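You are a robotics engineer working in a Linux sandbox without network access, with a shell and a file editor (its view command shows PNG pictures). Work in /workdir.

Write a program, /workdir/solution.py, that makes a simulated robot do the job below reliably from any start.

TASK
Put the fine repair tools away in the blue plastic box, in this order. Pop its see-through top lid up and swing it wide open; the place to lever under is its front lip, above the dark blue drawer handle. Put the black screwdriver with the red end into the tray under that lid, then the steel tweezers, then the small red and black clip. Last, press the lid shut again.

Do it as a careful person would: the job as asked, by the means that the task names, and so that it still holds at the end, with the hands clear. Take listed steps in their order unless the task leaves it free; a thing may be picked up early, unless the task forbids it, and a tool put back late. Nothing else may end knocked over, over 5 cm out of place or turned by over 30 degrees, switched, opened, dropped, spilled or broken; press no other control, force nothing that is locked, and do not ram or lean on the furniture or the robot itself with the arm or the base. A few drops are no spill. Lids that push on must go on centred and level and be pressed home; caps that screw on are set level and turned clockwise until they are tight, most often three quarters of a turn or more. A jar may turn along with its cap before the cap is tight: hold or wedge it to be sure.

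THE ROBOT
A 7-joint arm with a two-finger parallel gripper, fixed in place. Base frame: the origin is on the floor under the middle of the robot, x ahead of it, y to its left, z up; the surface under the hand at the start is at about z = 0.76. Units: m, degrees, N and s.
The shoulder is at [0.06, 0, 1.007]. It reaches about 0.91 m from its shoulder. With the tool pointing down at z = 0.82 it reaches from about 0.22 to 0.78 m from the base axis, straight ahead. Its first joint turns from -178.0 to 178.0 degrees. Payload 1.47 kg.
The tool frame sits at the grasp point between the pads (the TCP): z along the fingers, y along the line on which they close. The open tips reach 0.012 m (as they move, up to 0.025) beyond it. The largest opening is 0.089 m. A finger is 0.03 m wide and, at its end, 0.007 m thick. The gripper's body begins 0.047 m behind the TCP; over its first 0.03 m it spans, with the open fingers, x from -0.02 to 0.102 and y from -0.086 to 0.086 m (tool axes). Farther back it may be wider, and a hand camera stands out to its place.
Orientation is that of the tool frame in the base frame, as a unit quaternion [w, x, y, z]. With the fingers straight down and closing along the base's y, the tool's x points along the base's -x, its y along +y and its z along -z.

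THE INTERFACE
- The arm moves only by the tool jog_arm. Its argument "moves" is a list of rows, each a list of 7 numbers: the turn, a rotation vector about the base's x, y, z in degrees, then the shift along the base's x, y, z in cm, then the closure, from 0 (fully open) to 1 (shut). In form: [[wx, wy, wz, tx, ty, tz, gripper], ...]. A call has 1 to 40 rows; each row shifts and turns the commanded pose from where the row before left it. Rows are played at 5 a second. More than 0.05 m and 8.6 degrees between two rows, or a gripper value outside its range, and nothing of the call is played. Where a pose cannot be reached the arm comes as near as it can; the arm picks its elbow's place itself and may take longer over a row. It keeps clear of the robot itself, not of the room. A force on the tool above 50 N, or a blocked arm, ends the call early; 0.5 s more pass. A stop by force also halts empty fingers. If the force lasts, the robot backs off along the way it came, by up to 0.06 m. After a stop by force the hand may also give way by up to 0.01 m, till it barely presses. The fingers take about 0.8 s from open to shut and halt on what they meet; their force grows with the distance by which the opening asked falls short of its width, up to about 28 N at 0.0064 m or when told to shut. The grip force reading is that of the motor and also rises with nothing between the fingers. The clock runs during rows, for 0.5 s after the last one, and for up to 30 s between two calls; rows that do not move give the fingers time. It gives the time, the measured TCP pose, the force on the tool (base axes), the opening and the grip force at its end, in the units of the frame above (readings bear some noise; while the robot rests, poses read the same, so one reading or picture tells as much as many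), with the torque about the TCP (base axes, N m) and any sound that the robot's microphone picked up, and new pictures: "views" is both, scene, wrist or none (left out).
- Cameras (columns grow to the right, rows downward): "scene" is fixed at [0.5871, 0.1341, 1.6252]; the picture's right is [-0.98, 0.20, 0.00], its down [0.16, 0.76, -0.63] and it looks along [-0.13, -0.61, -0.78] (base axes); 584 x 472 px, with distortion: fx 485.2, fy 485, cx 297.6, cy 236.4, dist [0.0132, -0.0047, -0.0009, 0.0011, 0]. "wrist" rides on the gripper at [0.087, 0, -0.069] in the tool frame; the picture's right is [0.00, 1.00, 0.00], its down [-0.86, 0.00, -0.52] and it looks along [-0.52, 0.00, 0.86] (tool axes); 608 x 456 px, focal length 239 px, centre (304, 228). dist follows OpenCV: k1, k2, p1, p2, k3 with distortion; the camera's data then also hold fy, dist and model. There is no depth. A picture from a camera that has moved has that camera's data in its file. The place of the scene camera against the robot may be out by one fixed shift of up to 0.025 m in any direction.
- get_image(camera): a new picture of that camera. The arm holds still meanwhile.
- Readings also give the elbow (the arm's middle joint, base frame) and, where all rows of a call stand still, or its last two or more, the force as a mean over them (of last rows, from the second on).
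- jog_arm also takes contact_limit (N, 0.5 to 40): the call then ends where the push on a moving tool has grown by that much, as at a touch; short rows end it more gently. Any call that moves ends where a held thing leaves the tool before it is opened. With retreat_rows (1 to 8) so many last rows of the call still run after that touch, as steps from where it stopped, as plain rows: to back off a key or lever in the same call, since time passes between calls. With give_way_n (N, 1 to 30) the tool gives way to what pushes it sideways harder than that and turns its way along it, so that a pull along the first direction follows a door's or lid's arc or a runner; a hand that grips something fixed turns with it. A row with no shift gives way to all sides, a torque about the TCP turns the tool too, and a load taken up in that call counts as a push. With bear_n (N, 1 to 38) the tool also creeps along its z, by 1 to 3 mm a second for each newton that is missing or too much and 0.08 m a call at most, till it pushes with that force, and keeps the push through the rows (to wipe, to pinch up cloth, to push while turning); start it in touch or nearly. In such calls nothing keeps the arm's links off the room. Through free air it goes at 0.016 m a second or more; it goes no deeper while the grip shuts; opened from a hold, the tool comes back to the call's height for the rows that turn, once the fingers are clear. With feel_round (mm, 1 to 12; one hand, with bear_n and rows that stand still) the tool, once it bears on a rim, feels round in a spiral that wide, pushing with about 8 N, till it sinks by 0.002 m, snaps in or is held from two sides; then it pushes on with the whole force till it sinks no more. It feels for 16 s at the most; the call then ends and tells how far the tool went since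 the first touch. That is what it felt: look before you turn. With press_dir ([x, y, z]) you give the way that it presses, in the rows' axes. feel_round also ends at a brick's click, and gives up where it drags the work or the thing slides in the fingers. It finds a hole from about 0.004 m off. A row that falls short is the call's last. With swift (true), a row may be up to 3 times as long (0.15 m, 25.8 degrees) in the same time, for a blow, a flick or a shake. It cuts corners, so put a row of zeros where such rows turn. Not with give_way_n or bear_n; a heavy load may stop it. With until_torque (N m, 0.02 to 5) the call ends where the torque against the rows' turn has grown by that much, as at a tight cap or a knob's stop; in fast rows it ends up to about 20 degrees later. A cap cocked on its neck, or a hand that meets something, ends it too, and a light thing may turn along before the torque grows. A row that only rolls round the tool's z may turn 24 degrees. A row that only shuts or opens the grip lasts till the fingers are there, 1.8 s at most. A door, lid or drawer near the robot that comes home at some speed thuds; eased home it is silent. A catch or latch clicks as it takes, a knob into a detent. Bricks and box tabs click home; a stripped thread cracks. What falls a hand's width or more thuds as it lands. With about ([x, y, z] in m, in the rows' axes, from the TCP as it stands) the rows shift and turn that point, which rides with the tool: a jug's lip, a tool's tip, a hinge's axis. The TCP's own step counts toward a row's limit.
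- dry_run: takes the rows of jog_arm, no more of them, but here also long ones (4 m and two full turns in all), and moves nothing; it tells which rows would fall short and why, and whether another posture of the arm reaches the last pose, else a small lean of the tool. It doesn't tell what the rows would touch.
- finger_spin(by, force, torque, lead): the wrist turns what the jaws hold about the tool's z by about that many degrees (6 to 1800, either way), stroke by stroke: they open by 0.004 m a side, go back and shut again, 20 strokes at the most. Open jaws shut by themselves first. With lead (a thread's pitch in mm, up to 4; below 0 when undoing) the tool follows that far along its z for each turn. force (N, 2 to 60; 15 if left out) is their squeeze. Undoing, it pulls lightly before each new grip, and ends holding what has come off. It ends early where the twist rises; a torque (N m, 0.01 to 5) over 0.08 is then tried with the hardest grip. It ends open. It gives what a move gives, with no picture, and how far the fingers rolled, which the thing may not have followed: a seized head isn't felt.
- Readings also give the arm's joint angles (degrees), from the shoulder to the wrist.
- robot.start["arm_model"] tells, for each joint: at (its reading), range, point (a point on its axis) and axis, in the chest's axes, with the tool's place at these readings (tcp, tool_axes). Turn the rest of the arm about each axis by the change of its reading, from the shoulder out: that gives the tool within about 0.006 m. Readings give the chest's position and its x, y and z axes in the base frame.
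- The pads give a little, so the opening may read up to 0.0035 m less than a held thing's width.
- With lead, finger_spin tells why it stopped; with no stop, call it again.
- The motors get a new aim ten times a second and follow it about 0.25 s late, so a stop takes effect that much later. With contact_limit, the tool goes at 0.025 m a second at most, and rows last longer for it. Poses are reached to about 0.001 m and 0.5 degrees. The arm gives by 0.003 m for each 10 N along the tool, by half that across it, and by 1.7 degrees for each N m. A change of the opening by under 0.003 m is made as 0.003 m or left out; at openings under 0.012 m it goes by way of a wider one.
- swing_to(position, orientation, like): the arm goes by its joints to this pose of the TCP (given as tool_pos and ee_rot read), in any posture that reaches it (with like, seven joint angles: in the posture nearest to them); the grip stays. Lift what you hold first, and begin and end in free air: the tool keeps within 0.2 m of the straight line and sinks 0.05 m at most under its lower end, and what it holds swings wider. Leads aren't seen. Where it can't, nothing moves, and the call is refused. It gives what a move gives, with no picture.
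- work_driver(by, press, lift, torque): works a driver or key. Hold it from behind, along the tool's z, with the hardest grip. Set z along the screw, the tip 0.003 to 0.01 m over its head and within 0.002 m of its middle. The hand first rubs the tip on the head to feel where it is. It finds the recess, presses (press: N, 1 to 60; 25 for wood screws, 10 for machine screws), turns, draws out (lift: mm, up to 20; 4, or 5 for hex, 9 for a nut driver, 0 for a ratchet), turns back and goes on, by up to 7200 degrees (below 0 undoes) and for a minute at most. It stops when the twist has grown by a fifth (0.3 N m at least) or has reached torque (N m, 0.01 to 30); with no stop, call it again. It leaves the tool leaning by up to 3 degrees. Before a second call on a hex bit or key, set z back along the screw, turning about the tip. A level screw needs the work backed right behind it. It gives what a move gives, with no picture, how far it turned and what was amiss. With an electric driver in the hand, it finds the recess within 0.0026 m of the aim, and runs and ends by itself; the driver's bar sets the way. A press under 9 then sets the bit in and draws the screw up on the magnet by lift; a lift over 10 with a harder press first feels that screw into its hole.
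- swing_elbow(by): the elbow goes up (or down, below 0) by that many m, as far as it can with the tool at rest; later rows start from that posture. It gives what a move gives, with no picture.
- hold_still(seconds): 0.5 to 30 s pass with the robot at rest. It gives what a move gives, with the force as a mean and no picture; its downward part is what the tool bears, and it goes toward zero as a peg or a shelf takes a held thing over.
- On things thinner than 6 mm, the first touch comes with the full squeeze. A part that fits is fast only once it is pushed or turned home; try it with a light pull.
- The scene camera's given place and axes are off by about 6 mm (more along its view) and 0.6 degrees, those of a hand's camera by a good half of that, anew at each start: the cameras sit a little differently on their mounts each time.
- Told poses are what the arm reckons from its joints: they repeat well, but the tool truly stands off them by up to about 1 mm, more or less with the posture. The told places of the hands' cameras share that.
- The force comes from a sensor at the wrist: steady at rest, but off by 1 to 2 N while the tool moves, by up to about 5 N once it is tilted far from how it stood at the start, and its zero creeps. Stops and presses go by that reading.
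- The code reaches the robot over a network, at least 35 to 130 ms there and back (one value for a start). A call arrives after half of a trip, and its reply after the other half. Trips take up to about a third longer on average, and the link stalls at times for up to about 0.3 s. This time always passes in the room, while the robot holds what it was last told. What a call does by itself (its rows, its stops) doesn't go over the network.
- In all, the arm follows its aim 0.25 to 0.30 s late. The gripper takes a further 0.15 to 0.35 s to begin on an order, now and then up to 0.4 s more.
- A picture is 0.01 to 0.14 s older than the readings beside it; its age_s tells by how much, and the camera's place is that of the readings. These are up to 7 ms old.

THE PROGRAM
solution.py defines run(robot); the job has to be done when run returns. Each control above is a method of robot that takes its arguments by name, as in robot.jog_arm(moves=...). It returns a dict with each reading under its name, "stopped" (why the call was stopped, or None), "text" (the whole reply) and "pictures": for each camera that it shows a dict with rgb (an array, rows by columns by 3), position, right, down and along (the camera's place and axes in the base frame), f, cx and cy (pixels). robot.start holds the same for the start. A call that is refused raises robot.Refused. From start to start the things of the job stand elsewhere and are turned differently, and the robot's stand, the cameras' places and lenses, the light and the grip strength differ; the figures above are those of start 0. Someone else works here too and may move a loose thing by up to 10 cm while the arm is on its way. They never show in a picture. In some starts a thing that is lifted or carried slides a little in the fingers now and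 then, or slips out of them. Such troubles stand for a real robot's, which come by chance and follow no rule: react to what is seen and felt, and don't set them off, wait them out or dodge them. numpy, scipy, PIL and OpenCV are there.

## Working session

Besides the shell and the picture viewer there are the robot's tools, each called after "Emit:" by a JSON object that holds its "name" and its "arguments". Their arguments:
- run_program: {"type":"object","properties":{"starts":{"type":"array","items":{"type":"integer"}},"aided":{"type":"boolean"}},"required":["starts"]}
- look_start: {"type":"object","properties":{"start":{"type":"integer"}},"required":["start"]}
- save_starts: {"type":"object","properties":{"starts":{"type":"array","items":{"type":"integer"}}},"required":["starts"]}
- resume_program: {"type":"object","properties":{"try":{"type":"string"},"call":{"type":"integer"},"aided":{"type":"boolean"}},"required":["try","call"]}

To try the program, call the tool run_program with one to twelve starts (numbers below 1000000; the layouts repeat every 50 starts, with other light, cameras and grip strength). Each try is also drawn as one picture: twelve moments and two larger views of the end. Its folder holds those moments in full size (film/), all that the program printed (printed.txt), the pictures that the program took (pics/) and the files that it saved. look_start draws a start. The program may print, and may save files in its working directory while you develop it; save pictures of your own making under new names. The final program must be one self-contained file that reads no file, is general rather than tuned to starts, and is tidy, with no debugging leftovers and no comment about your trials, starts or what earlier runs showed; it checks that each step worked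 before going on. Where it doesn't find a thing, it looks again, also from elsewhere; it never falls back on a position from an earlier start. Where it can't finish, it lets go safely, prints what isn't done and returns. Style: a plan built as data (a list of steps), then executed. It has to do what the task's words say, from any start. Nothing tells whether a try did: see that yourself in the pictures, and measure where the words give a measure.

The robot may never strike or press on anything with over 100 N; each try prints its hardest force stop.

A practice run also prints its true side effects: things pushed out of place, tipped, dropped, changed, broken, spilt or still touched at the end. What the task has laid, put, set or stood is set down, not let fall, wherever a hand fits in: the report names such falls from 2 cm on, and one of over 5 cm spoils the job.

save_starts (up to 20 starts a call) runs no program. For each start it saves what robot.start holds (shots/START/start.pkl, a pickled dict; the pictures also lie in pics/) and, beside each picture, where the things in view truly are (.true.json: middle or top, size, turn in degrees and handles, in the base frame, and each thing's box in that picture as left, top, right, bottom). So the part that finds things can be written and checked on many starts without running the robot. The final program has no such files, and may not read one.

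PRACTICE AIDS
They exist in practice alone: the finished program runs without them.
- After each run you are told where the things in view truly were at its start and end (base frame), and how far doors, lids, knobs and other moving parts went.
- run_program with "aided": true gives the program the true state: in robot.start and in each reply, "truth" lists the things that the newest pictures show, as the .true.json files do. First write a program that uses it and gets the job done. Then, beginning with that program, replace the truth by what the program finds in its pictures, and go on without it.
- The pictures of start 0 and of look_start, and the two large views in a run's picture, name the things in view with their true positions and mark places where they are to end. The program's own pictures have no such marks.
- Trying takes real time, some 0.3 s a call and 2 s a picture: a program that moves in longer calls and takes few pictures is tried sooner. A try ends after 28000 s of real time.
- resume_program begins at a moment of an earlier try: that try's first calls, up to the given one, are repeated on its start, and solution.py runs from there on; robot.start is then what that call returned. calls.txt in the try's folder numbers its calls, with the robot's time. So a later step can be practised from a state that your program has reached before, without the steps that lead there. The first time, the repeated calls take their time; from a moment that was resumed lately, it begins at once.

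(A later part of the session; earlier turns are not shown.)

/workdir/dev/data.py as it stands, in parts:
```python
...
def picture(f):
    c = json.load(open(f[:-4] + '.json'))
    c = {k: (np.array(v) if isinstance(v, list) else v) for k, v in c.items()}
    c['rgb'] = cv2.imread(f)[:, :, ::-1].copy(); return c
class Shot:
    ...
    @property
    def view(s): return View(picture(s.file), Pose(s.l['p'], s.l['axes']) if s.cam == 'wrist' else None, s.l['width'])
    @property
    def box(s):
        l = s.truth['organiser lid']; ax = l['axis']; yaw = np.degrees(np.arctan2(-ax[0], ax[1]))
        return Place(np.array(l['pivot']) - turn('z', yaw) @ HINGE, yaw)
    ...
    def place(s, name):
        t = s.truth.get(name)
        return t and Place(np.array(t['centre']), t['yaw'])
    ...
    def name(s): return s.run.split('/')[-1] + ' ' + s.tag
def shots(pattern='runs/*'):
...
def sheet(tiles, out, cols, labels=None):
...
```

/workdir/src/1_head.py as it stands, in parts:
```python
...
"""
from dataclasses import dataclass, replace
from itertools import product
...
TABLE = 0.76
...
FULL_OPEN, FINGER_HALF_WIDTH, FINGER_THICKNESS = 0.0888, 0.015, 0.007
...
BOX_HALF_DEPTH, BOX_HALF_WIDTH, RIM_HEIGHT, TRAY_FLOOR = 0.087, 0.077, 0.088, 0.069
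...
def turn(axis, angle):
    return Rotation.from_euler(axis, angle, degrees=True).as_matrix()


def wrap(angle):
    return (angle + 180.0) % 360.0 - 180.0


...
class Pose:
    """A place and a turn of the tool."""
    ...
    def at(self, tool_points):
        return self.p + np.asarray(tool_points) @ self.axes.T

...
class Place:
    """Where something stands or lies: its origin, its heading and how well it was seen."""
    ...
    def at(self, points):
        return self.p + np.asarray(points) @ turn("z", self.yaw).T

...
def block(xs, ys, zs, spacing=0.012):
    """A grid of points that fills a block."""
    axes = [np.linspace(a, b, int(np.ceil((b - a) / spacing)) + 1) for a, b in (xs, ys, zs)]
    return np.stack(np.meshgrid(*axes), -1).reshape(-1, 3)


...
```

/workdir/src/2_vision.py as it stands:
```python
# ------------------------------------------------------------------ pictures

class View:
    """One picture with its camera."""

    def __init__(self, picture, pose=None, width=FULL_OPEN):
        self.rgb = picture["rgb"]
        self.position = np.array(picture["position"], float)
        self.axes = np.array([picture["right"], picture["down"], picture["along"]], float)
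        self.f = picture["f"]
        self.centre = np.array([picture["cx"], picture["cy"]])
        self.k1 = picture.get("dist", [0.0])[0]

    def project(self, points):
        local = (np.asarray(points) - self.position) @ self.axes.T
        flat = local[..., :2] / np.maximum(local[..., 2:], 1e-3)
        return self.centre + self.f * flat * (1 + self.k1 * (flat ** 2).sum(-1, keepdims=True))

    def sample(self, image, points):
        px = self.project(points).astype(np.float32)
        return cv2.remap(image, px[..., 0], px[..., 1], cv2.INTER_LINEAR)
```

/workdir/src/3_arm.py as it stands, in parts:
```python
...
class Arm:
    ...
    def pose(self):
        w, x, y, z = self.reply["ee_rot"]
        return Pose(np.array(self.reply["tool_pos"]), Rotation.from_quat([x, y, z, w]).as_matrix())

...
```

View /workdir/v/a.png

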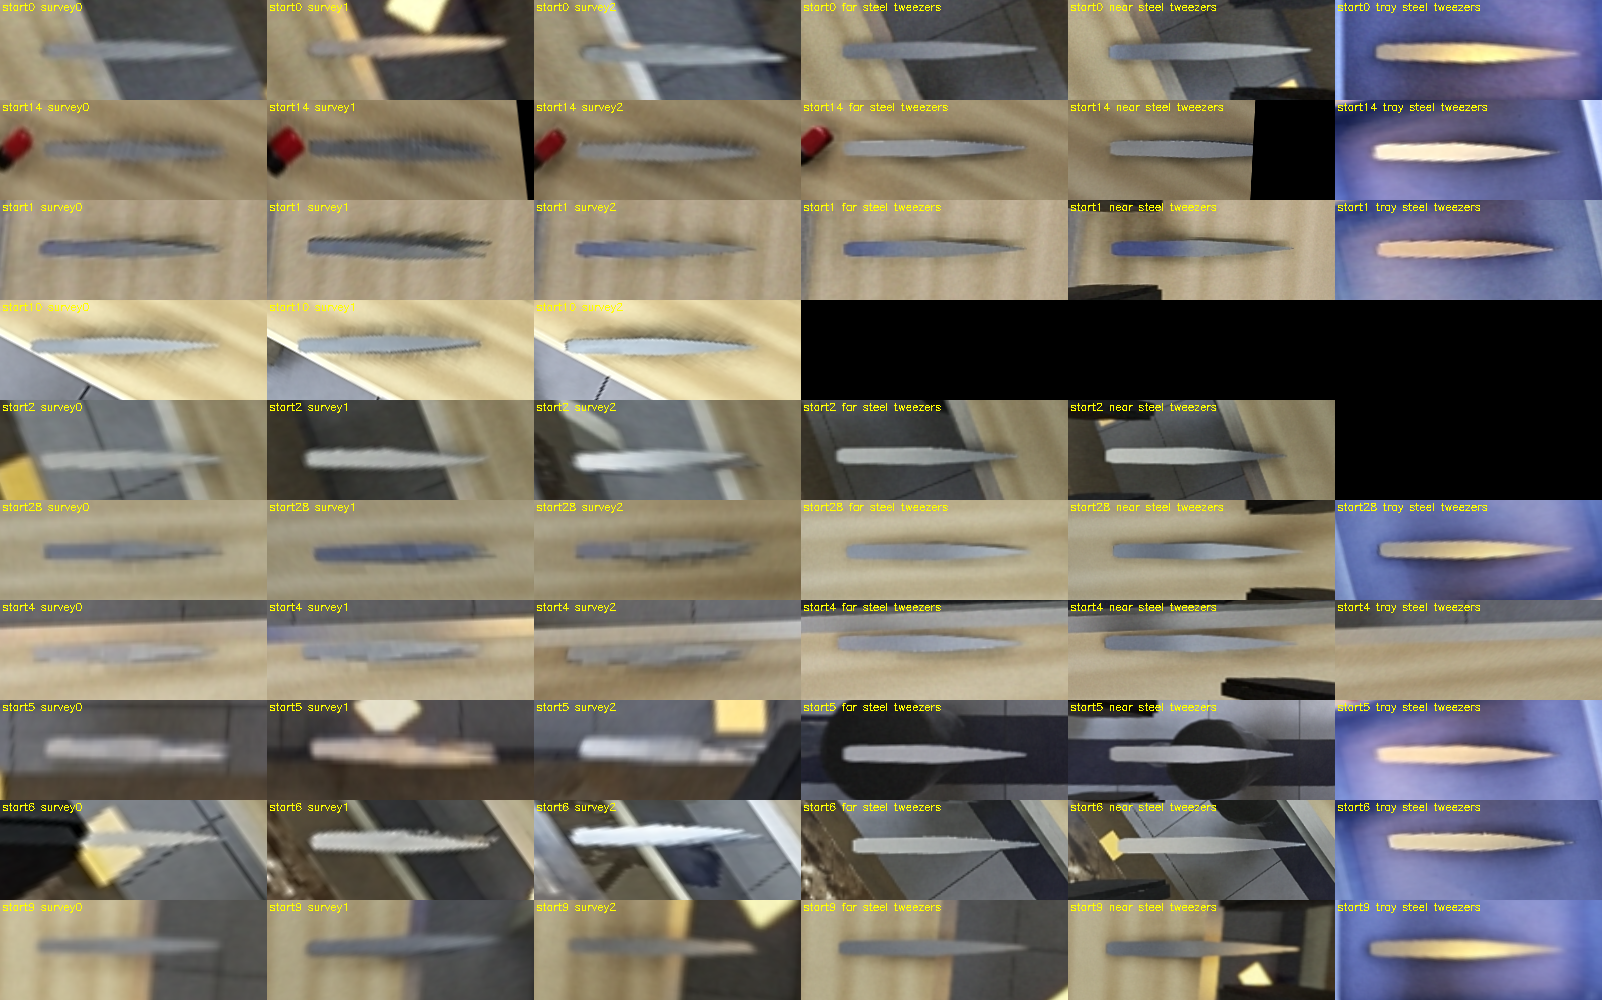

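```bash
cd /workdir; grep -v '^$' runs/009_start4/printed.txt | cut -c1-200 | sed -n '19,60p'; grep -n -i -A3 'slip\|moved' runs/009_start28/printed.txt | grep -v "at held\|at over\|at released" | cut -c1-220 | head -40
```

```text
   touch at [ 0.0004 -0.0002  0.0019]
   moved precision screwdriver [0.525, -0.506, 0.875] 0.0 -> [0.525, -0.506, 0.834] 0.0 0 at released precision screwdriver
   in tray [ 0.    -0.036  0.07 ] {'name': 'precision screwdriver', 'centre': [0.525, -0.506, 0.834], 'size': [0.112, 0.01, 0.009], 'yaw': 0.0, 'tilt': 0, 'foot_top_z': [0.83, 0.839]}
   grasp steel tweezers -0.006 92 0 0 0.246
   grasp steel tweezers -0.006 92 0 0 0.246
 108.2 hover tip [ 0.4479 -0.2797  0.8054] F [-0.3, -0.2, 0.1] w 0.0295 j [-41  13   5 125  -2  42  54] est7 52 lid 91.1  
 111.7 down tip [ 0.4483 -0.2801  0.7606] F [-0.2, -0.2, 0.7] w 0.0295 j [-43  19   8 126  -4  35  55] est7 52 lid 91.1 stopped in row 9:  
   touch at [-0.     -0.0001  0.0006]
 113.5 shut tip [ 0.4483 -0.2801  0.7608] F [0.3, 0.1, 1.0] w 0.0096 j [-43  19   8 126  -4  35  55] est7 52 lid 91.1  
 115.6 lifted tip [ 0.4488 -0.2802  0.7908] F [0.2, -0.1, 0.1] w 0.0096 j [-43  15   8 126  -3  39  54] est7 52 lid 91.1  
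   place 0 0 0.08553677243330504
 121.2 over tip [ 0.5186 -0.4339  0.8708] F [0.1, 0.0, 0.1] w 0.0096 j [-40  36  -6  79   4  65 134] est7 136 lid 91.1  
 125.0 set tip [ 0.5192 -0.4339  0.831 ] F [-0.2, -0.1, 0.8] w 0.0096 j [-39  38  -6  82   4  60 134] est7 137 lid 91.1 stopped in row 9:  
   touch at [0.0003 0.     0.002 ]
   in tray [-0.077  0.196  0.   ] {'name': 'steel tweezers', 'centre': [0.448, -0.274, 0.76], 'size': [0.11, 0.01, 0.004], 'yaw': 92.0, 'tilt': 2, 'foot_top_z': [0.757, 0.764]}
   grasp red clip 0.0 90 0 0 0.521
   grasp red clip 0.0 90 0 0 0.521
 143.2 hover tip [ 0.2428 -0.0847  0.8049] F [0.2, -0.1, 0.2] w 0.0295 j [-30 -49   7 179   7  50  60] est7 64 lid 91.2  
 147.8 down tip [ 0.2434 -0.085   0.7642] F [0.0, -0.1, 0.2] w 0.0295 j [-39 -38  24 181  24  37  50] est7 65 lid 91.2  
   touch at [0.0004 0.     0.0042]
 149.6 shut tip [ 0.2434 -0.0848  0.7641] F [0.0, -0.3, 0.3] w 0.012 j [-39 -38  24 181  24  37  51] est7 65 lid 91.2  
   moved red clip [0.243, -0.085, 0.765] 90.0 -> [0.243, -0.085, 0.795] 90.0 0 at held red clip
 151.8 lifted tip [ 0.2435 -0.0846  0.7942] F [0.0, -0.3, 0.1] w 0.012 j [-39 -47  22 179  22  48  51] est7 65 lid 91.2  
   place 0 0 0.0699982367555192
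   moved steel tweezers [0.448, -0.274, 0.76] 92.0 -> [0.525, -0.433, 0.83] 0.0 2 at over red clip
   moved red clip [0.243, -0.085, 0.795] 90.0 -> [0.505, -0.47, 0.872] 0.0 0 at over red clip
 158.3 over tip [ 0.5058 -0.4709  0.8714] F [0.0, -0.5, 0.1] w 0.012 j [-58  40  17  73 -12  68 140] est7 133 lid 91.2  
 161.4 set tip [ 0.5051 -0.4699  0.8339] F [0.1, 0.0, 0.6] w 0.012 j [-59  42  18  76 -13  64 141] est7 134 lid 91.2 stopped in row 6:  
   touch at [-0.0001  0.      0.0049]
   moved red clip [0.505, -0.47, 0.872] 0.0 -> [0.505, -0.469, 0.835] 0.0 0 at released red clip
   in tray [-0.02   0.001  0.07 ] {'name': 'red clip', 'centre': [0.505, -0.469, 0.835], 'size': [0.027, 0.012, 0.01], 'yaw': 0.0, 'tilt': 0, 'foot_top_z': [0.83, 0.84]}
   pitch 30
 179.6 above tip [ 0.6931 -0.4453  1.0506] F [-0.1, -0.5, 0.1] w 0.0 j [-59  46  43  54 -29  59   0] est7 -13 lid 91.2  
 183.2 behind tip [ 0.6914 -0.446   0.995 ] F [0.2, -0.5, 0.1] w 0.0 j [-62  45  42  65 -30  50   2] est7 -14 lid 91.2  
 197.3 down tip [ 0.4758 -0.4744  0.9002] F [0.2, -0.5, 0.0] w 0.0 j [-99  27  52 110 -18  31 -15] est7 -41 lid 91.2  
 203.1 pressed tip [ 0.4725 -0.475   0.8845] F [0.1, -0.3, 1.2] w 0.0 j [-98  28  50 111 -19  28 -15] est7 -42 lid 5.8 stopped in row 22:  click
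   roof [-0.152   0.0008  0.0305] True
 212.9 end tip [ 0.4405 -0.4709  0.9605] F [0.1, -0.5, 0.1] w 0.0883 j [-82  18  28  98  10  54 120] est7 113 lid -0.0  
15-  85.4 lifted tip [ 0.7805 -0.2158  0.7987] F [-0.5, -0.5, -0.5] w 0.0101 j [-25  67   8  41  13  66  97] est7 98 lid 90.4  
16-   place 0 0 0.028690654238227586
18-  93.2 over tip [ 0.5626 -0.5561  0.8762] F [-0.5, -0.2, -0.2] w 0.0101 j [-49  54  -8  53  25  64 118] est7 123 lid 90.4  
19-  97.2 set tip [ 0.5637 -0.5558  0.8356] F [-0.2, -0.1, 0.7] w 0.0101 j [-49  55  -8  56  26  59 116] est7 122 lid 90.4 stopped in row 9:  
20-   touch at [0.0004 0.0002 0.0015]
22-   in tray [-0.    -0.036  0.07 ] {'name': 'precision screwdriver', 'centre': [0.576, -0.556, 0.834], 'size': [0.112, 0.01, 0.009], 'yaw': 0.0, 'tilt': 0, 'foot_top_z': [0.83, 0.839]}
23-   grasp steel tweezers 0.006 90 0 0 0.167
24-   grasp steel tweezers 0.006 90 0 0 0.167
--
30- 124.5 lifted tip [ 0.4413 -0.4072  0.7896] F [0.2, -0.2, -0.4] w 0.0095 j [-45  27  -2 107   1  46  42] est7 43 lid 90.5  
31-   place 15 -12 0.05540379542448226
33- 130.0 over tip [ 0.5815 -0.482   0.8742] F [0.3, 0.2, -0.4] w 0.0095 j [-30  45 -16  68   6  58 121] est7 127 lid 90.5  
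34- 134.4 set tip [ 0.5808 -0.4829  0.8318] F [0.0, 0.0, 0.2] w 0.0095 j [-31  47 -14  71   4  53 122] est7 128 lid 90.5 stopped in row 11:  
35-   touch at [-0.0008 -0.0004  0.0002]
37-   in tray [-0.     0.035  0.07 ] {'name': 'steel tweezers', 'centre': [0.576, -0.485, 0.83], 'size': [0.11, 0.01, 0.004], 'yaw': 15.0, 'tilt': 2, 'foot_top_z': [0.827, 0.834]}
38-   grasp red clip 0.0 125 0 0 0.296
39-   grasp red clip 0.0 125 0 0 0.296
--
45- 163.7 lifted tip [ 0.4555 -0.1648  0.7898] F [0.0, 0.0, 0.2] w 0.012 j [-27   7   4 137   0  36  33] est7 32 lid 90.5  
46-   place 0 -6 0.02026648260062458
48- 170.4 over tip [ 0.5564 -0.5201  0.8728] F [0.1, -0.3, 0.1] w 0.012 j [-38  56 -18  46  11  75 130] est7 135 lid 90.5  
49- 174.5 set tip [ 0.5561 -0.5203  0.8309] F [0.1, -0.1, 0.4] w 0.012 j [-37  58 -18  51  11  69 131] est7 136 lid 90.5 stopped in row 10:  
50-   touch at [ 0.0002 -0.0004  0.0007]
52-   in tray [-0.019 -0.001  0.07 ] {'name': 'red clip', 'centre': [0.557, -0.521, 0.835], 'size': [0.027, 0.012, 0.01], 'yaw': -180.0, 'tilt': 0, 'foot_top_z': [0.83, 0.84]}
53-   pitch 45
54- 194.3 above tip [ 0.7393 -0.4952  1.0552] F [-0.4, -0.4, -0.1] w 0.0 j [-43  46   9  53   5  38 -17] est7 -18 lid 90.5  
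```

```bash
cd /workdir; cat >> dev/data.py <<'E'
def crop(v, pl, hx=0.08, hy=0.03, res=0.0006, dz=0):
    xs = np.arange(-hx, hx, res); ys = np.arange(-hy, hy, res)
    g = np.stack([*np.meshgrid(xs, ys), np.zeros((len(ys), len(xs))) + dz], -1)
    return v.sample(v.rgb, pl.at(g))
E
cat > /tmp/t.py <<'E'
exec(open('/workdir/dev/data.py').read())
S=shots()
tiles=[];lab=[]
N='precision screwdriver'
for run in sorted({s.run for s in S})[:8]:
    for tag,cam in (('survey0','scene'),('survey1','wrist'),('far '+N,'wrist'),('near '+N,'wrist'),('over '+N,'wrist'),('tray '+N,'wrist')):
        x=[s for s in S if s.run==run and s.tag==tag and s.cam==cam]
        if not x or not x[0].place(N): tiles.append(np.zeros((10,10,3))); lab.append(''); continue
        s=x[0]; tiles.append(crop(s.view,s.place(N),hy=0.022,dz=0.002)); lab.append(s.name[4:22])
N='red clip'
for run in sorted({s.run for s in S})[:8]:
    row=[]
    for tag,cam in (('survey0','wrist'),('far '+N,'wrist'),('near '+N,'wrist'),('tray '+N,'wrist')):
        x=[s for s in S if s.run==run and s.tag==tag and s.cam==cam]
        if not x or not x[0].place(N): row.append(np.zeros((74,134,3))); continue
        s=x[0]; row.append(crop(s.view,s.place(N),hx=0.0267,hy=0.0148,res=0.0004,dz=0.004))
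    tiles+= [np.hstack(row[:2]),np.hstack(row[2:])]; lab+=['','']
sheet(tiles,'v/a.png',6,lab)
E
python3 /tmp/t.py
```

```text
(no output)
```

View /workdir/v/a.png

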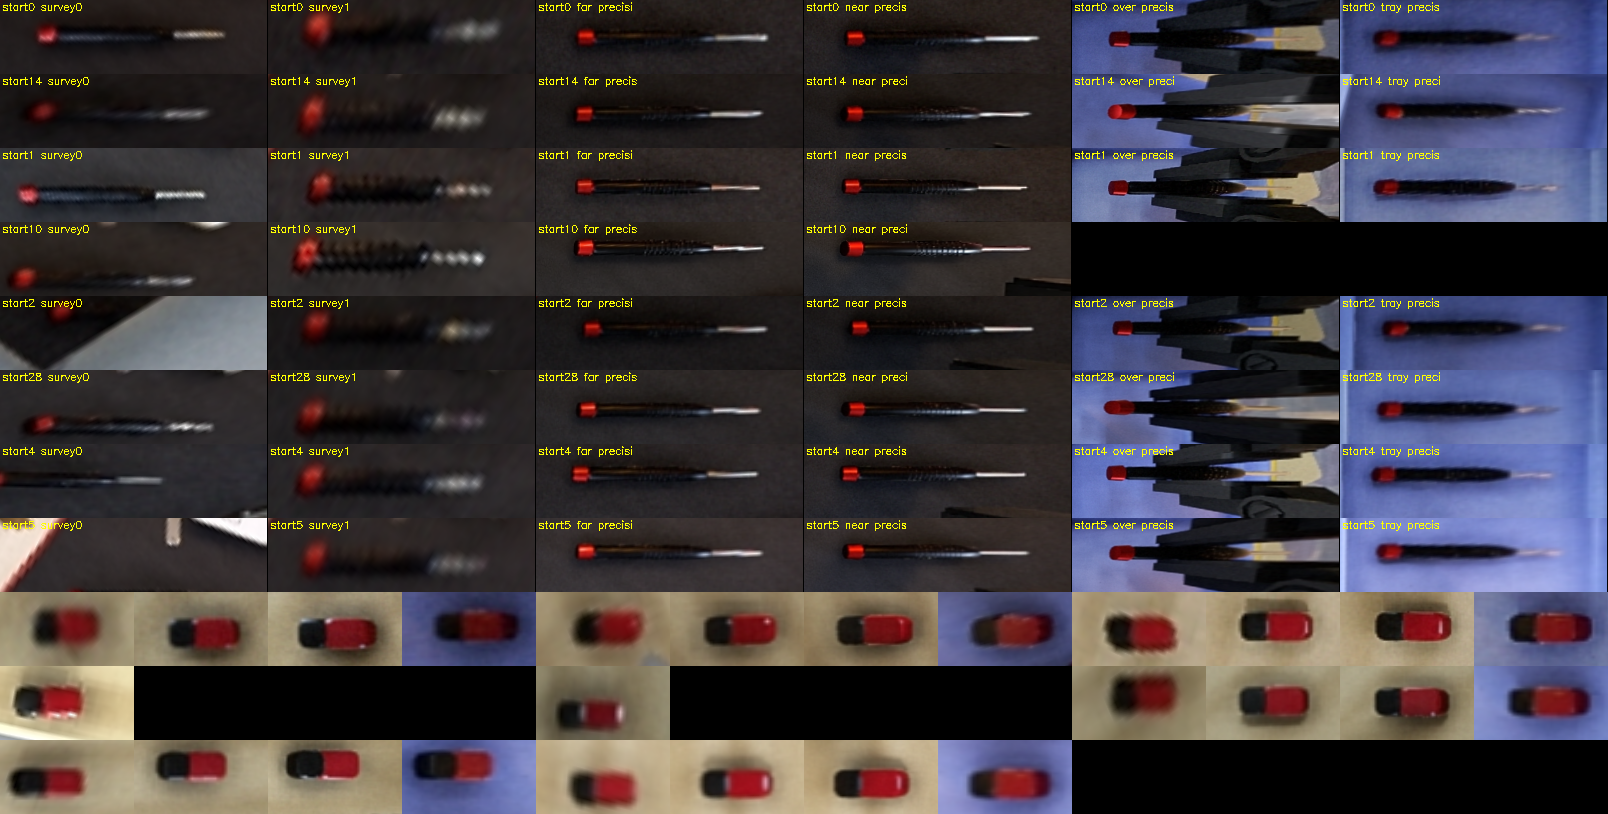

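```bash
cd /workdir; cat > /tmp/t.py <<'E'
exec(open('/workdir/dev/data.py').read())
S=shots()
tiles=[];lab=[]
for run in ('009_start1','009_start5','009_start28'):
    for tag in ('box','tray','tray red clip','shut'):
        s=[s for s in S if s.run.endswith(run) and s.tag==tag and s.cam=='wrist'][0]
        tiles.append(cv2.resize(s.view.rgb[80:440,184:424],None,fx=1.6,fy=1.6,interpolation=cv2.INTER_CUBIC)); lab.append(s.name[4:])
sheet(tiles,'v/a.png',4,lab)
E
python3 /tmp/t.py
```

```text
(no output)
```

View /workdir/v/a.png

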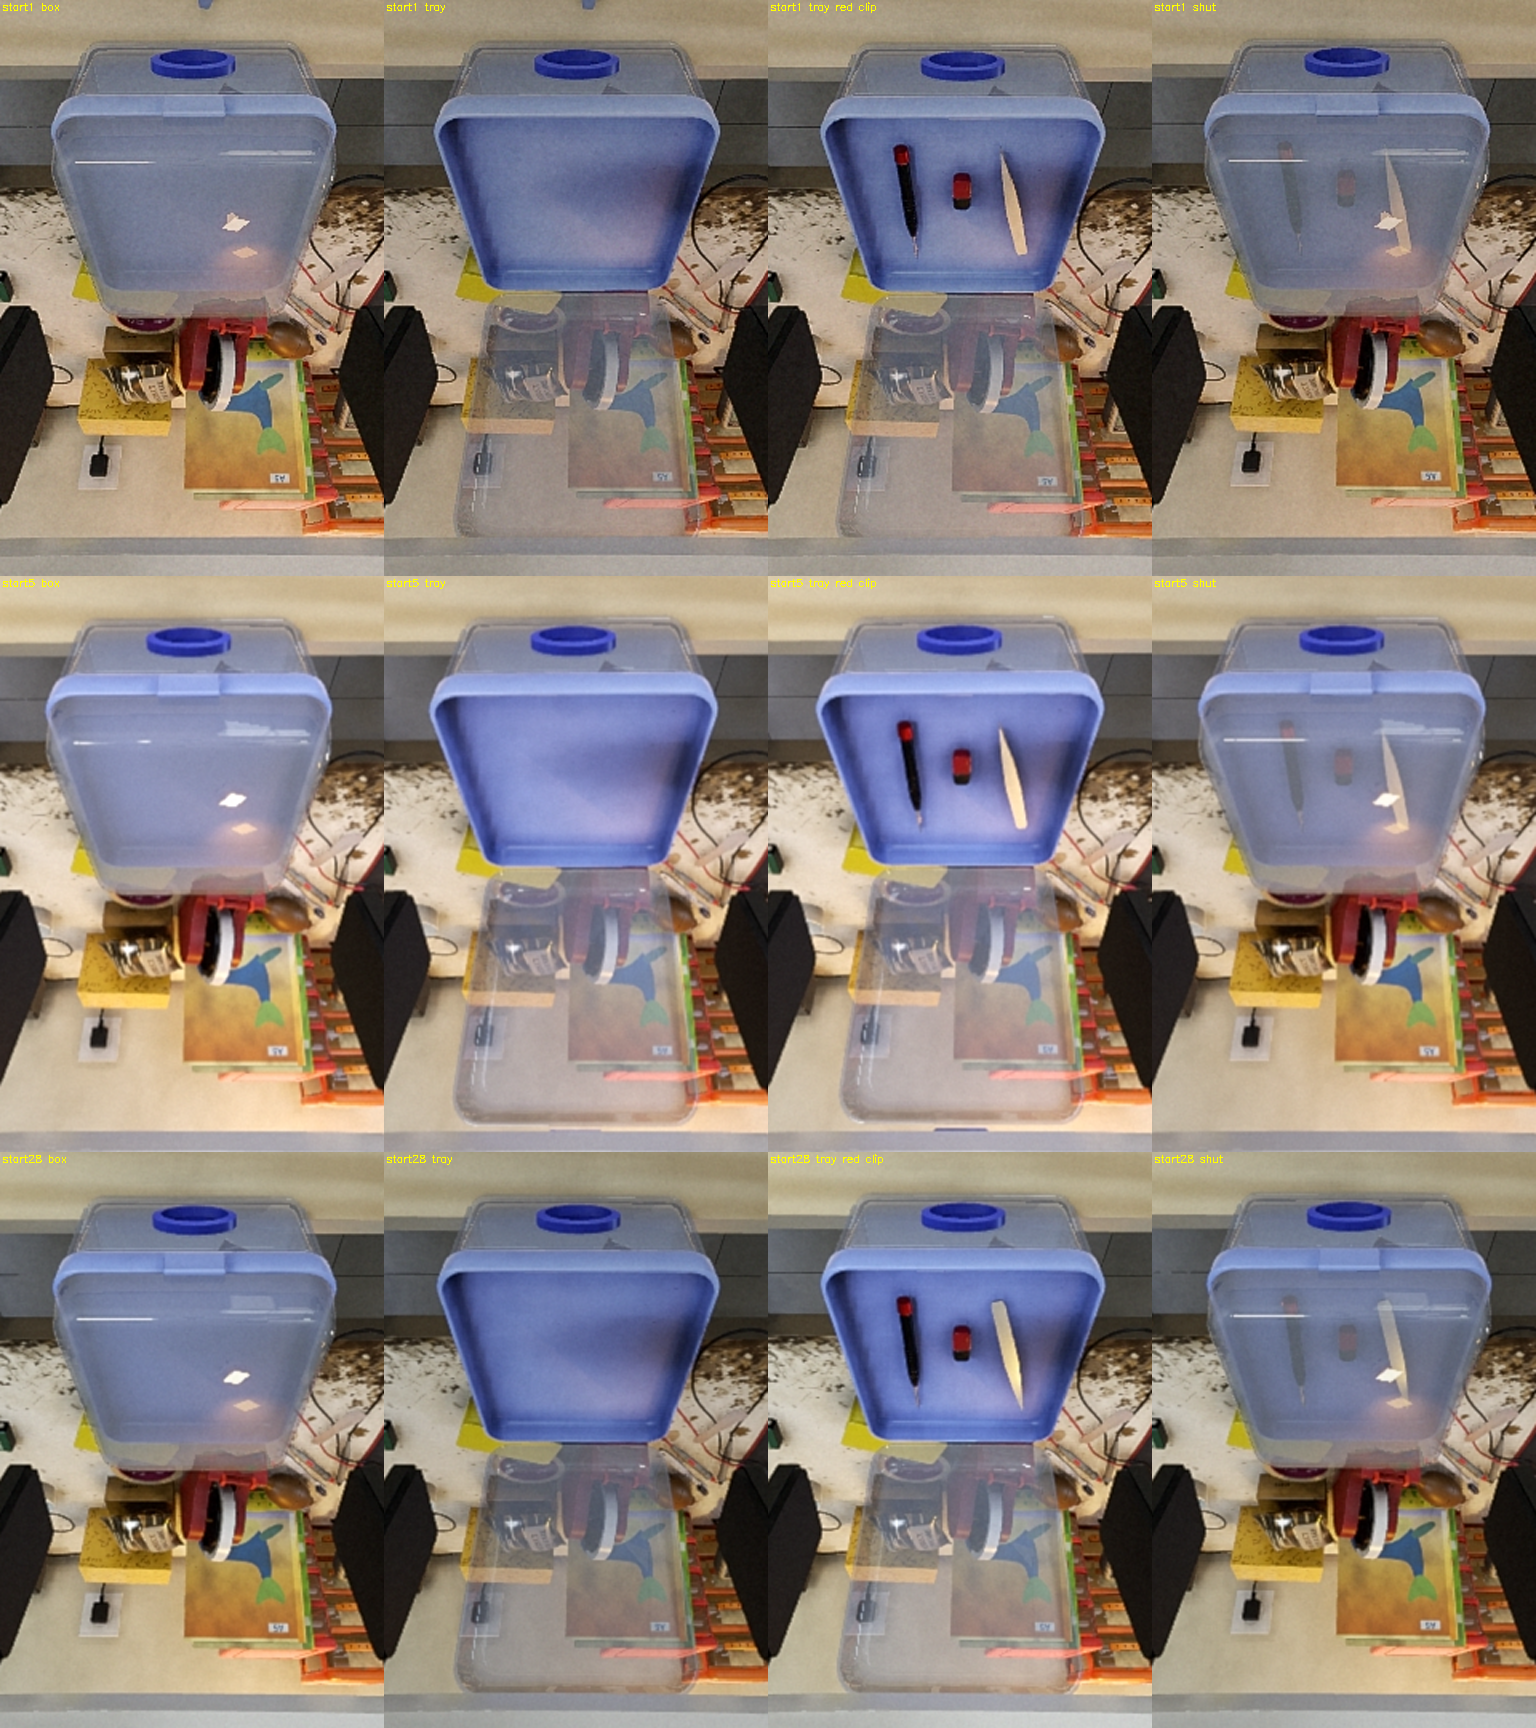

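```bash
cd /workdir; cat > /tmp/t.py <<'E'
exec(open('/workdir/dev/data.py').read())
S=[s for s in shots() if s.cam=='wrist']
tiles=[]
def hand_mask(v,pose,width):
    m=np.zeros(v.rgb.shape[:2],np.uint8)
    tip=np.interp(width,(0,0.03,0.0888),(0.0247,0.0235,0.012)); h=width/2
    polys=[]
    for side in (-1,1):
        parts=[block((-0.015,0.015),(h,h+0.007),(tip,tip)), block((-0.018,0.018),(h,h+0.022),(tip-0.045,tip-0.045))]
        link=[block((-0.018,0.018),(h,h+0.03),(tip-0.04,tip-0.04)), block((-0.02,0.02),(0.0,0.06+h*0.6),(-0.06,-0.06))]
        for P in (parts,link):
            px=v.project(pose.at(np.vstack(P)*[1,side,1]))
            polys.append(cv2.convexHull(np.clip(px,-2000,2000).astype(np.int32)))
    return polys
for w in (0.0888,0.03,0.0096,0.0):
    X=[s for s in S if abs(s.l['width']-w)<0.002][:60]
    im=np.percentile(np.stack([s.view.rgb for s in X]),75,axis=0).astype(np.uint8)
    s=X[0]
    im=np.ascontiguousarray(im)
    cv2.polylines(im,hand_mask(s.view,Pose(s.l['p'],s.l['axes']),w),True,(255,0,0),1)
    tiles.append(im[200:])
sheet(tiles,'v/a.png',2)
E
python3 /tmp/t.py
```

```text
(no output)
```

View /workdir/v/a.png

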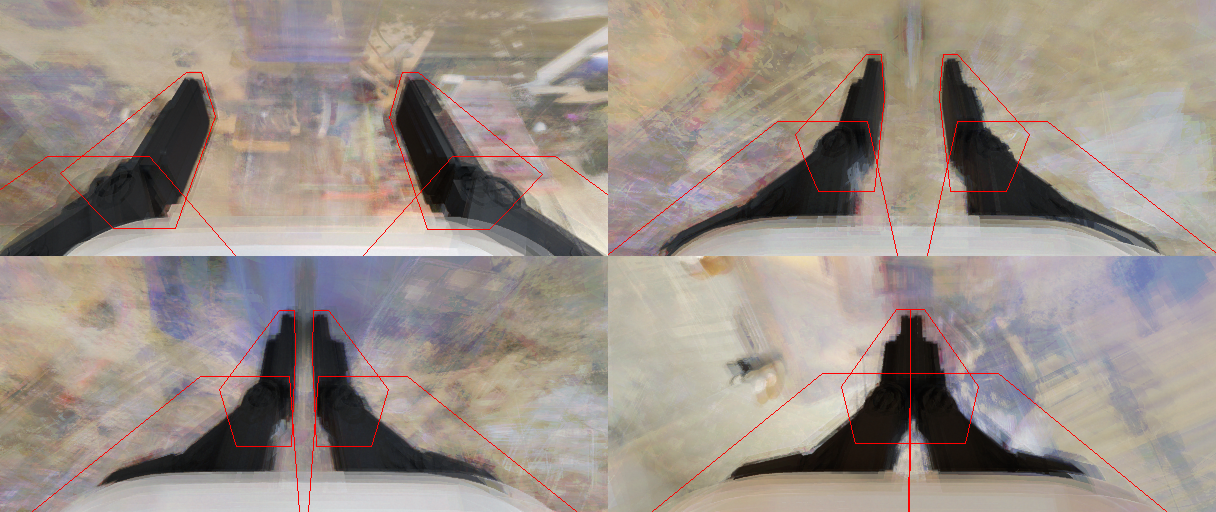

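```bash
cd /workdir; cat > src/2_vision.py <<'E'
# ------------------------------------------------------------------ pictures

# What one finger hides from the wrist camera, shut, a third open and open (in focal lengths).
FINGER_OUTLINES = np.array([
    [[.09, .09], [.00, .09], [.00, .30], [.00, .77], [.85, .77], [.26, .43], [.16, .21]],
    [[.22, .08], [.11, .08], [.09, .30], [.15, .77], [.92, .77], [.44, .40], [.32, .25]],
    [[.52, .17], [.40, .17], [.34, .37], [.48, .77], [1.25, .77], [.92, .55], [.70, .50]]])
HOUSING_EDGE = 0.76


class View:
    """A picture of the wrist camera. Its channels are brightness, warmth, greenness and redness;
    they are NaN wherever the view is blocked."""

    def __init__(self, picture, width):
        self.position = np.array(picture["position"], float)
        self.axes = np.array([picture["right"], picture["down"], picture["along"]], float)
        self.f = picture["f"]
        self.centre = np.array([picture["cx"], picture["cy"]])
        rgb = picture["rgb"].astype(np.float32)
        red, green, blue = np.log(rgb + 0.12 * np.percentile(rgb, 80)).transpose(2, 0, 1)
        bright = (red + green + blue) / 3
        self.image = np.dstack([bright - np.percentile(bright, 80), red - blue, green - (red + blue) / 2,
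                                red - np.maximum(green, blue)]).astype(np.float32)
        self.image[int(self.centre[1] + self.f * HOUSING_EDGE):] = np.nan
        outline = np.apply_along_axis(lambda row: np.interp(width, (0, 0.03, FULL_OPEN), row), 0, FINGER_OUTLINES)
        for side in (-1, 1):
            self.blot(self.centre + self.f * outline * [side, 1])

    def blot(self, outline):
        cv2.fillPoly(self.image, [np.clip(outline, -5000, 5000).astype(np.int32)], (np.nan,) * 4)

    def without(self, points):
        """The same view with the convex body of these points blotted out."""
        other = copy(self)
        other.image = self.image.copy()
        other.blot(cv2.convexHull(self.project(points).astype(np.float32))[:, 0])
        return other

    def project(self, points):
        local = (np.asarray(points) - self.position) @ self.axes.T
        return self.centre + self.f * local[..., :2] / np.maximum(local[..., 2:], 1e-3)

    def sample(self, points):
        """The channels at a 2-d array of points, channel first."""
        pixels = self.project(points).astype(np.float32)
        seen = cv2.remap(self.image, pixels, None, cv2.INTER_LINEAR, borderValue=(np.nan,) * 4)
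        return np.ascontiguousarray(seen.transpose(2, 0, 1))


BRIGHT, WARM, GREEN, RED = range(4)


def ramp(value, low, high):
    """0 at low, 1 at high, and 0 for what is hidden."""
    return np.fmin(np.fmax((value - low) / (high - low), 0), 1)


def contrast(a, b):
    return np.abs(a[BRIGHT] - b[BRIGHT]) + np.abs(a[WARM] - b[WARM]) + np.abs(a[GREEN] - b[GREEN])


def ridge(at, x, half_width):
    """How much a strip differs from both of its sides."""
    middle = at(x, 0)
    return np.minimum(contrast(middle, at(x, half_width)), contrast(middle, at(x, -half_width)))


# Each of these tells, from 0 to 1, how much the colours at(x, y) of a thing's frame look like it.

def like_screwdriver(at):
    cap = at(-0.050, 0)
    beside = np.fmax.reduce([at(x, y)[RED] for x, y in ((-0.050, 0.010), (-0.050, -0.010), (-0.064, 0), (-0.037, 0))])
    red_end = ramp(cap[RED] - np.fmax(beside, 0), 0.1, 0.6)
    grip = [at(x, 0) for x in (-0.036, -0.026, -0.016, -0.006, 0.004, 0.014)]
    black = np.mean([ramp(g[BRIGHT], -0.6, -1.3) * ramp(g[RED], 0.5, 0.25) for g in grip], 0)
    sides = np.mean([ramp(np.minimum(at(x, 0.008)[BRIGHT], at(x, -0.008)[BRIGHT]) - np.fmin(at(x, 0.002)[BRIGHT], at(x, -0.002)[BRIGHT]), 0.0, 0.3)
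                     for x in (-0.034, -0.022, -0.010, 0.002, 0.014)], 0)
    shaft = np.mean([ramp(ridge(at, x, 0.005), 0.05, 0.6) for x in (0.031, 0.038, 0.045, 0.052)], 0)
    beyond = ramp(ridge(at, 0.064, 0.005), 0.05, 0.6)
    return red_end * black * (0.1 + 0.4 * sides + 0.5 * shaft * (1 - 0.5 * beyond))


def like_tweezers(at):
    stations = np.linspace(-0.051, 0.047, 12)
    halves = np.interp(stations, (-0.055, -0.005, 0.015, 0.056), (0.0036, 0.005, 0.0044, 0.0004))
    def level(v): return np.fmax(v / (v + 0.12), 0)
    body = np.mean([level(ridge(at, x, half + 0.0025)) for x, half in zip(stations, halves)], 0)
    beyond = np.fmax(*[np.mean([level(ridge(at, end * x, 0.006)) for x in (0.063, 0.072)], 0) for end in (-1, 1)])
    rough = np.mean([level(contrast(at(x, 0.0015), at(x + 0.006, -0.0015))) for x in stations[:8]], 0)
    blunt = level(contrast(at(-0.052, 0), at(-0.058, 0)))
    return body * (0.8 + 0.2 * blunt) - 0.4 * beyond - 0.4 * rough


def like_clip(at):
    red = np.mean([at(x, y)[RED] for x in (0.001, 0.009) for y in (-0.003, 0.003)], 0)
    end = np.mean([at(x, y) for x, y in ((-0.007, -0.003), (-0.007, 0.003), (-0.011, 0))], 0)
    ring = [at(x, y) for x, y in ((0.019, 0), (0.010, 0.011), (0.010, -0.011), (0.0, 0.011), (0.0, -0.011),
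                                  (-0.009, 0.011), (-0.009, -0.011), (-0.019, 0))]
    alone = ramp(red - np.fmax.reduce([r[RED] for r in ring] + [end[RED]]), 0.1, 0.9)
    ends = ramp(np.mean([r[BRIGHT] for r in ring[5:]], 0) - end[BRIGHT], 0.0, 0.9)
    return alone * ramp(end[BRIGHT], -0.4, -1.3) * (0.6 + 0.4 * ends)


def best_matches(view, thing, centre, half_sizes, yaws, cell, count=1):
    """The likeliest places of a thing on the level of centre, within half_sizes of it."""
    rim = int((thing.length / 2 + 0.022) / cell)
    columns, rows = (2 * int(half / cell) + 1 for half in half_sizes)
    xs, ys = (cell * (np.arange(n + 2 * rim) - n // 2 - rim) for n in (columns, rows))
    flat = view.sample(centre + np.dstack([*np.meshgrid(xs, ys), np.full((len(ys), len(xs)), thing.seen_at)]))
    scores = []
    for yaw in yaws:
        steps = turn("z", yaw)[:2, :2] / cell

        def at(x, y):
            i, j = np.rint(steps @ (x, y)).astype(int) + rim
            return flat[:, j:j + rows, i:i + columns]
        scores.append(thing.likeness(at))
    score, turns = np.nan_to_num(np.max(scores, 0)), np.argmax(scores, 0)
    places, apart = [], int(0.03 / cell)
    for _ in range(count):
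        j, i = np.unravel_index(score.argmax(), score.shape)
        places.append(Place(centre + [xs[i + rim], ys[j + rim], 0], wrap(yaws[turns[j, i]]), float(score[j, i])))
        score[max(j - apart, 0):j + apart, max(i - apart, 0):i + apart] = -1
    return places


def sightings(view, thing, centre, half_sizes, count=3):
    """Likely places of a thing, the best first."""
    coarse = best_matches(view, thing, centre, half_sizes, np.arange(0, 360, thing.turn_step), 0.0018, count)
    fine = [best_matches(view, thing, place.p, (0.008, 0.008), place.yaw + thing.turn_step * np.linspace(-1, 1, 11), 0.0005)[0]
            for place in coarse]
    return sorted(fine, key=lambda place: -place.score)


@dataclass(frozen=True)
class Thing:
    name: str
    length: float
    height: float
    seen_at: float
    likeness: object
    turn_step: float


SCREWDRIVER = Thing("precision screwdriver", 0.112, 0.009, 0.007, like_screwdriver, 4)
TWEEZERS = Thing("steel tweezers", 0.110, 0.004, 0.003, like_tweezers, 4)
CLIP = Thing("red clip", 0.027, 0.010, 0.008, like_clip, 15)

E
sed -i 's/^from dataclasses import dataclass, replace/from copy import copy\nfrom dataclasses import dataclass, replace/' src/1_head.py
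python3 - <<'E'
import re
s=open('/workdir/dev/data.py').read()
s=s.replace("def view(s): return View(picture(s.file), Pose(s.l['p'], s.l['axes']) if s.cam == 'wrist' else None, s.l['width'])",
"def view(s):\n        p = picture(s.file); v = View(p, s.l['width']); v.rgb = p['rgb']; return v")
s=s.replace("return v.sample(v.rgb, pl.at(g))","return cv2.remap(v.rgb, v.project(pl.at(g)).astype(np.float32), None, cv2.INTER_LINEAR)")
open('/workdir/dev/data.py','w').write(s)
E
cat > dev/ev.py <<'E'
exec(open('/workdir/dev/data.py').read())
import time
S=[s for s in shots() if s.cam=='wrist']
thing={'s':SCREWDRIVER,'t':TWEEZERS,'c':CLIP}[sys.argv[1]]
tags=sys.argv[2].split(',')
for s in S:
    kind=s.tag.split(' ')[0]
    if kind not in tags or (kind in('far','near') and thing.name not in s.tag) or (kind=='tray' and s.tag!='tray red clip'): continue
    t=s.place(thing.name)
    if t is None: continue
    v=s.view; t0=time.time()
    if kind=='tray': c=sightings(v,thing,s.box.at([0,0,TRAY_FLOOR]),(0.07,0.07))
    else:
        v=v.without(s.box.at(block((-.091,.087),(-.077,.077),(0,.1),1)))
        if kind.startswith('survey'): c=sightings(v,thing,np.array([0.52,-0.33,TABLE]),(0.36,0.45),5)
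        else: c=sightings(v,thing,np.r_[t.p[:2],TABLE],(0.13,0.13))
    ok=[np.linalg.norm((p.p-t.p)[:2])<0.02 for p in c]
    tr=[p for p,o in zip(c,ok) if o]; fa=[p for p,o in zip(c,ok) if not o]
    vis=np.isfinite(v.sample(t.at([[[-thing.length/2,0,0],[0,0,0],[thing.length/2,0,0]]]))[0]).sum()
    print(f"{s.name[4:30]:27s} vis {vis} true", (f"{tr[0].score:.2f} err {np.round(t.local(tr[0].p)[:2]*1000,1)} {wrap(tr[0].yaw-t.yaw):.0f}" if tr else '--'), f"| false {fa[0].score:.2f} {s.box.local(fa[0].p)[:2].round(2)} {time.time()-t0:.1f}s")
E
python3 dev/ev.py t far,near,tray; python3 dev/ev.py t survey1
```

```text
start0 far steel tweezers   vis 3 true 0.58 err [-0.2 -0.5] -2 | false 0.41 [0.08 0.25] 1.0s
start0 near steel tweezers  vis 3 true 0.56 err [0.9 1. ] 1 | false 0.39 [0.09 0.23] 1.1s
start0 tray red clip        vis 3 true 0.63 err [2.8 1.5] 1 | false 0.53 [ 0.   -0.04] 0.6s
start14 far steel tweezers  vis 3 true 0.55 err [-0.6 -2.6] 0 | false 0.48 [-0.21  0.08] 1.1s
start14 near steel tweezer  vis 2 true 0.56 err [ 0.7 -0.8] 0 | false 0.41 [-0.21  0.05] 1.0s
start14 near steel tweezer  vis 3 true 0.69 err [-0.2 -1.3] 2 | false 0.49 [-0.36  0.06] 1.1s
start14 tray red clip       vis 3 true 0.75 err [1.1 1.1] 0 | false 0.46 [ 0.01 -0.03] 0.6s
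start1 far steel tweezers   vis 3 true 0.64 err [-1.4 -0.7] 0 | false 0.39 [-0.07  0.14] 1.0s
start1 near steel tweezers  vis 3 true 0.63 err [-0.5 -1.9] -2 | false 0.39 [-0.07  0.15] 1.0s
start1 tray red clip        vis 3 true 0.69 err [-2.2 -1. ] -0 | false 0.52 [-0.   -0.04] 0.6s
start2 far steel tweezers   vis 3 true 0.67 err [-4.9  2.4] 1 | false 0.40 [0.09 0.45] 1.1s
start2 near steel tweezers  vis 3 true 0.70 err [-3.2  3.1] -1 | false 0.51 [0.1 0.3] 1.1s
start28 far steel tweezers  vis 3 true 0.60 err [4.3 1. ] 0 | false 0.32 [-0.07  0.19] 1.1s
start28 near steel tweezer  vis 3 true 0.56 err [4.1 1.8] 1 | false 0.33 [-0.12  0.07] 1.1s
start28 tray red clip       vis 3 true 0.68 err [ 0.9 -0.5] 1 | false 0.55 [-0.   -0.04] 0.6s
start4 far steel tweezers   vis 3 true 0.60 err [-3.6 -5. ] 2 | false 0.43 [-0.06  0.14] 1.1s
start4 near steel tweezers  vis 3 true 0.60 err [-3.5 -4.5] 2 | false 0.58 [-0.05  0.14] 1.1s
start4 tray red clip        vis 3 true 0.71 err [-1.3 -5.1] 0 | false 0.54 [-0.   -0.04] 0.6s
start5 far steel tweezers   vis 3 true 0.75 err [-0.3  2.8] 0 | false 0.48 [0.1  0.23] 1.0s
start5 near steel tweezers  vis 3 true 0.72 err [0.2 2.8] -0 | false 0.51 [0.04 0.31] 1.1s
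start5 tray red clip        vis 3 true 0.73 err [2.  2.9] 0 | false 0.55 [ 0.   -0.04] 0.6s
start6 far steel tweezers   vis 3 true 0.73 err [ 7.  -3.9] -1 | false 0.45 [0.09 0.43] 1.1s
start6 near steel tweezers  vis 3 true 0.62 err [ 7.6 -2.2] -1 | false 0.48 [0.09 0.29] 1.1s
start6 far steel tweezers   vis 3 true 0.60 err [ 5.9 -3.7] 1 | false 0.50 [0.1 0.5] 1.1s
start6 near steel tweezers  vis 3 true 0.49 err [ 4.5 -4.7] -1 | false 0.46 [0.1  0.37] 1.1s
start6 tray red clip        vis 3 true 0.75 err [ 8.7 -4.7] 1 | false 0.54 [-0.01 -0.03] 0.6s
start9 far steel tweezers   vis 3 true 0.62 err [-0.9 -1.9] -1 | false 0.37 [0.04 0.12] 1.0s
start9 near steel tweezers  vis 3 true 0.65 err [-0.3 -0. ] 0 | false 0.42 [0.05 0.13] 1.0s
start9 tray red clip        vis 3 true 0.71 err [-3.1 -0.8] 2 | false 0.57 [-0.   -0.04] 0.6s
start0 survey1              vis 3 true 0.52 err [ 4.5 -4.5] -179 | false 0.44 [0.34 0.17] 8.1s
start14 survey1             vis 3 true -- | false 0.59 [-0.39  0.31] 8.0s
start1 survey1              vis 3 true 0.62 err [ 0.4 -1.1] 3 | false 0.47 [0.21 0.31] 8.0s
start10 survey1             vis 3 true 0.53 err [-14.4  -4. ] -3 | false 0.59 [-0.39  0.27] 8.0s
start2 survey1              vis 3 true 0.69 err [-2.4  4.9] 1 | false 0.48 [0.33 0.16] 8.1s
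start28 survey1             vis 3 true 0.56 err [5.6 1.5] -1 | false 0.47 [0.21 0.31] 8.3s
start4 survey1              vis 3 true -- | false 0.49 [0.21 0.31] 8.3s
start5 survey1              vis 3 true -- | false 0.46 [0.21 0.31] 8.0s
start6 survey1              vis 3 true 0.63 err [ 0.2 -5.8] 1 | false 0.56 [-0.4   0.03] 8.1s
start9 survey1              vis 3 true 0.49 err [-0.5 -2.9] -3 | false 0.46 [-0.34  0.69] 8.3s
```

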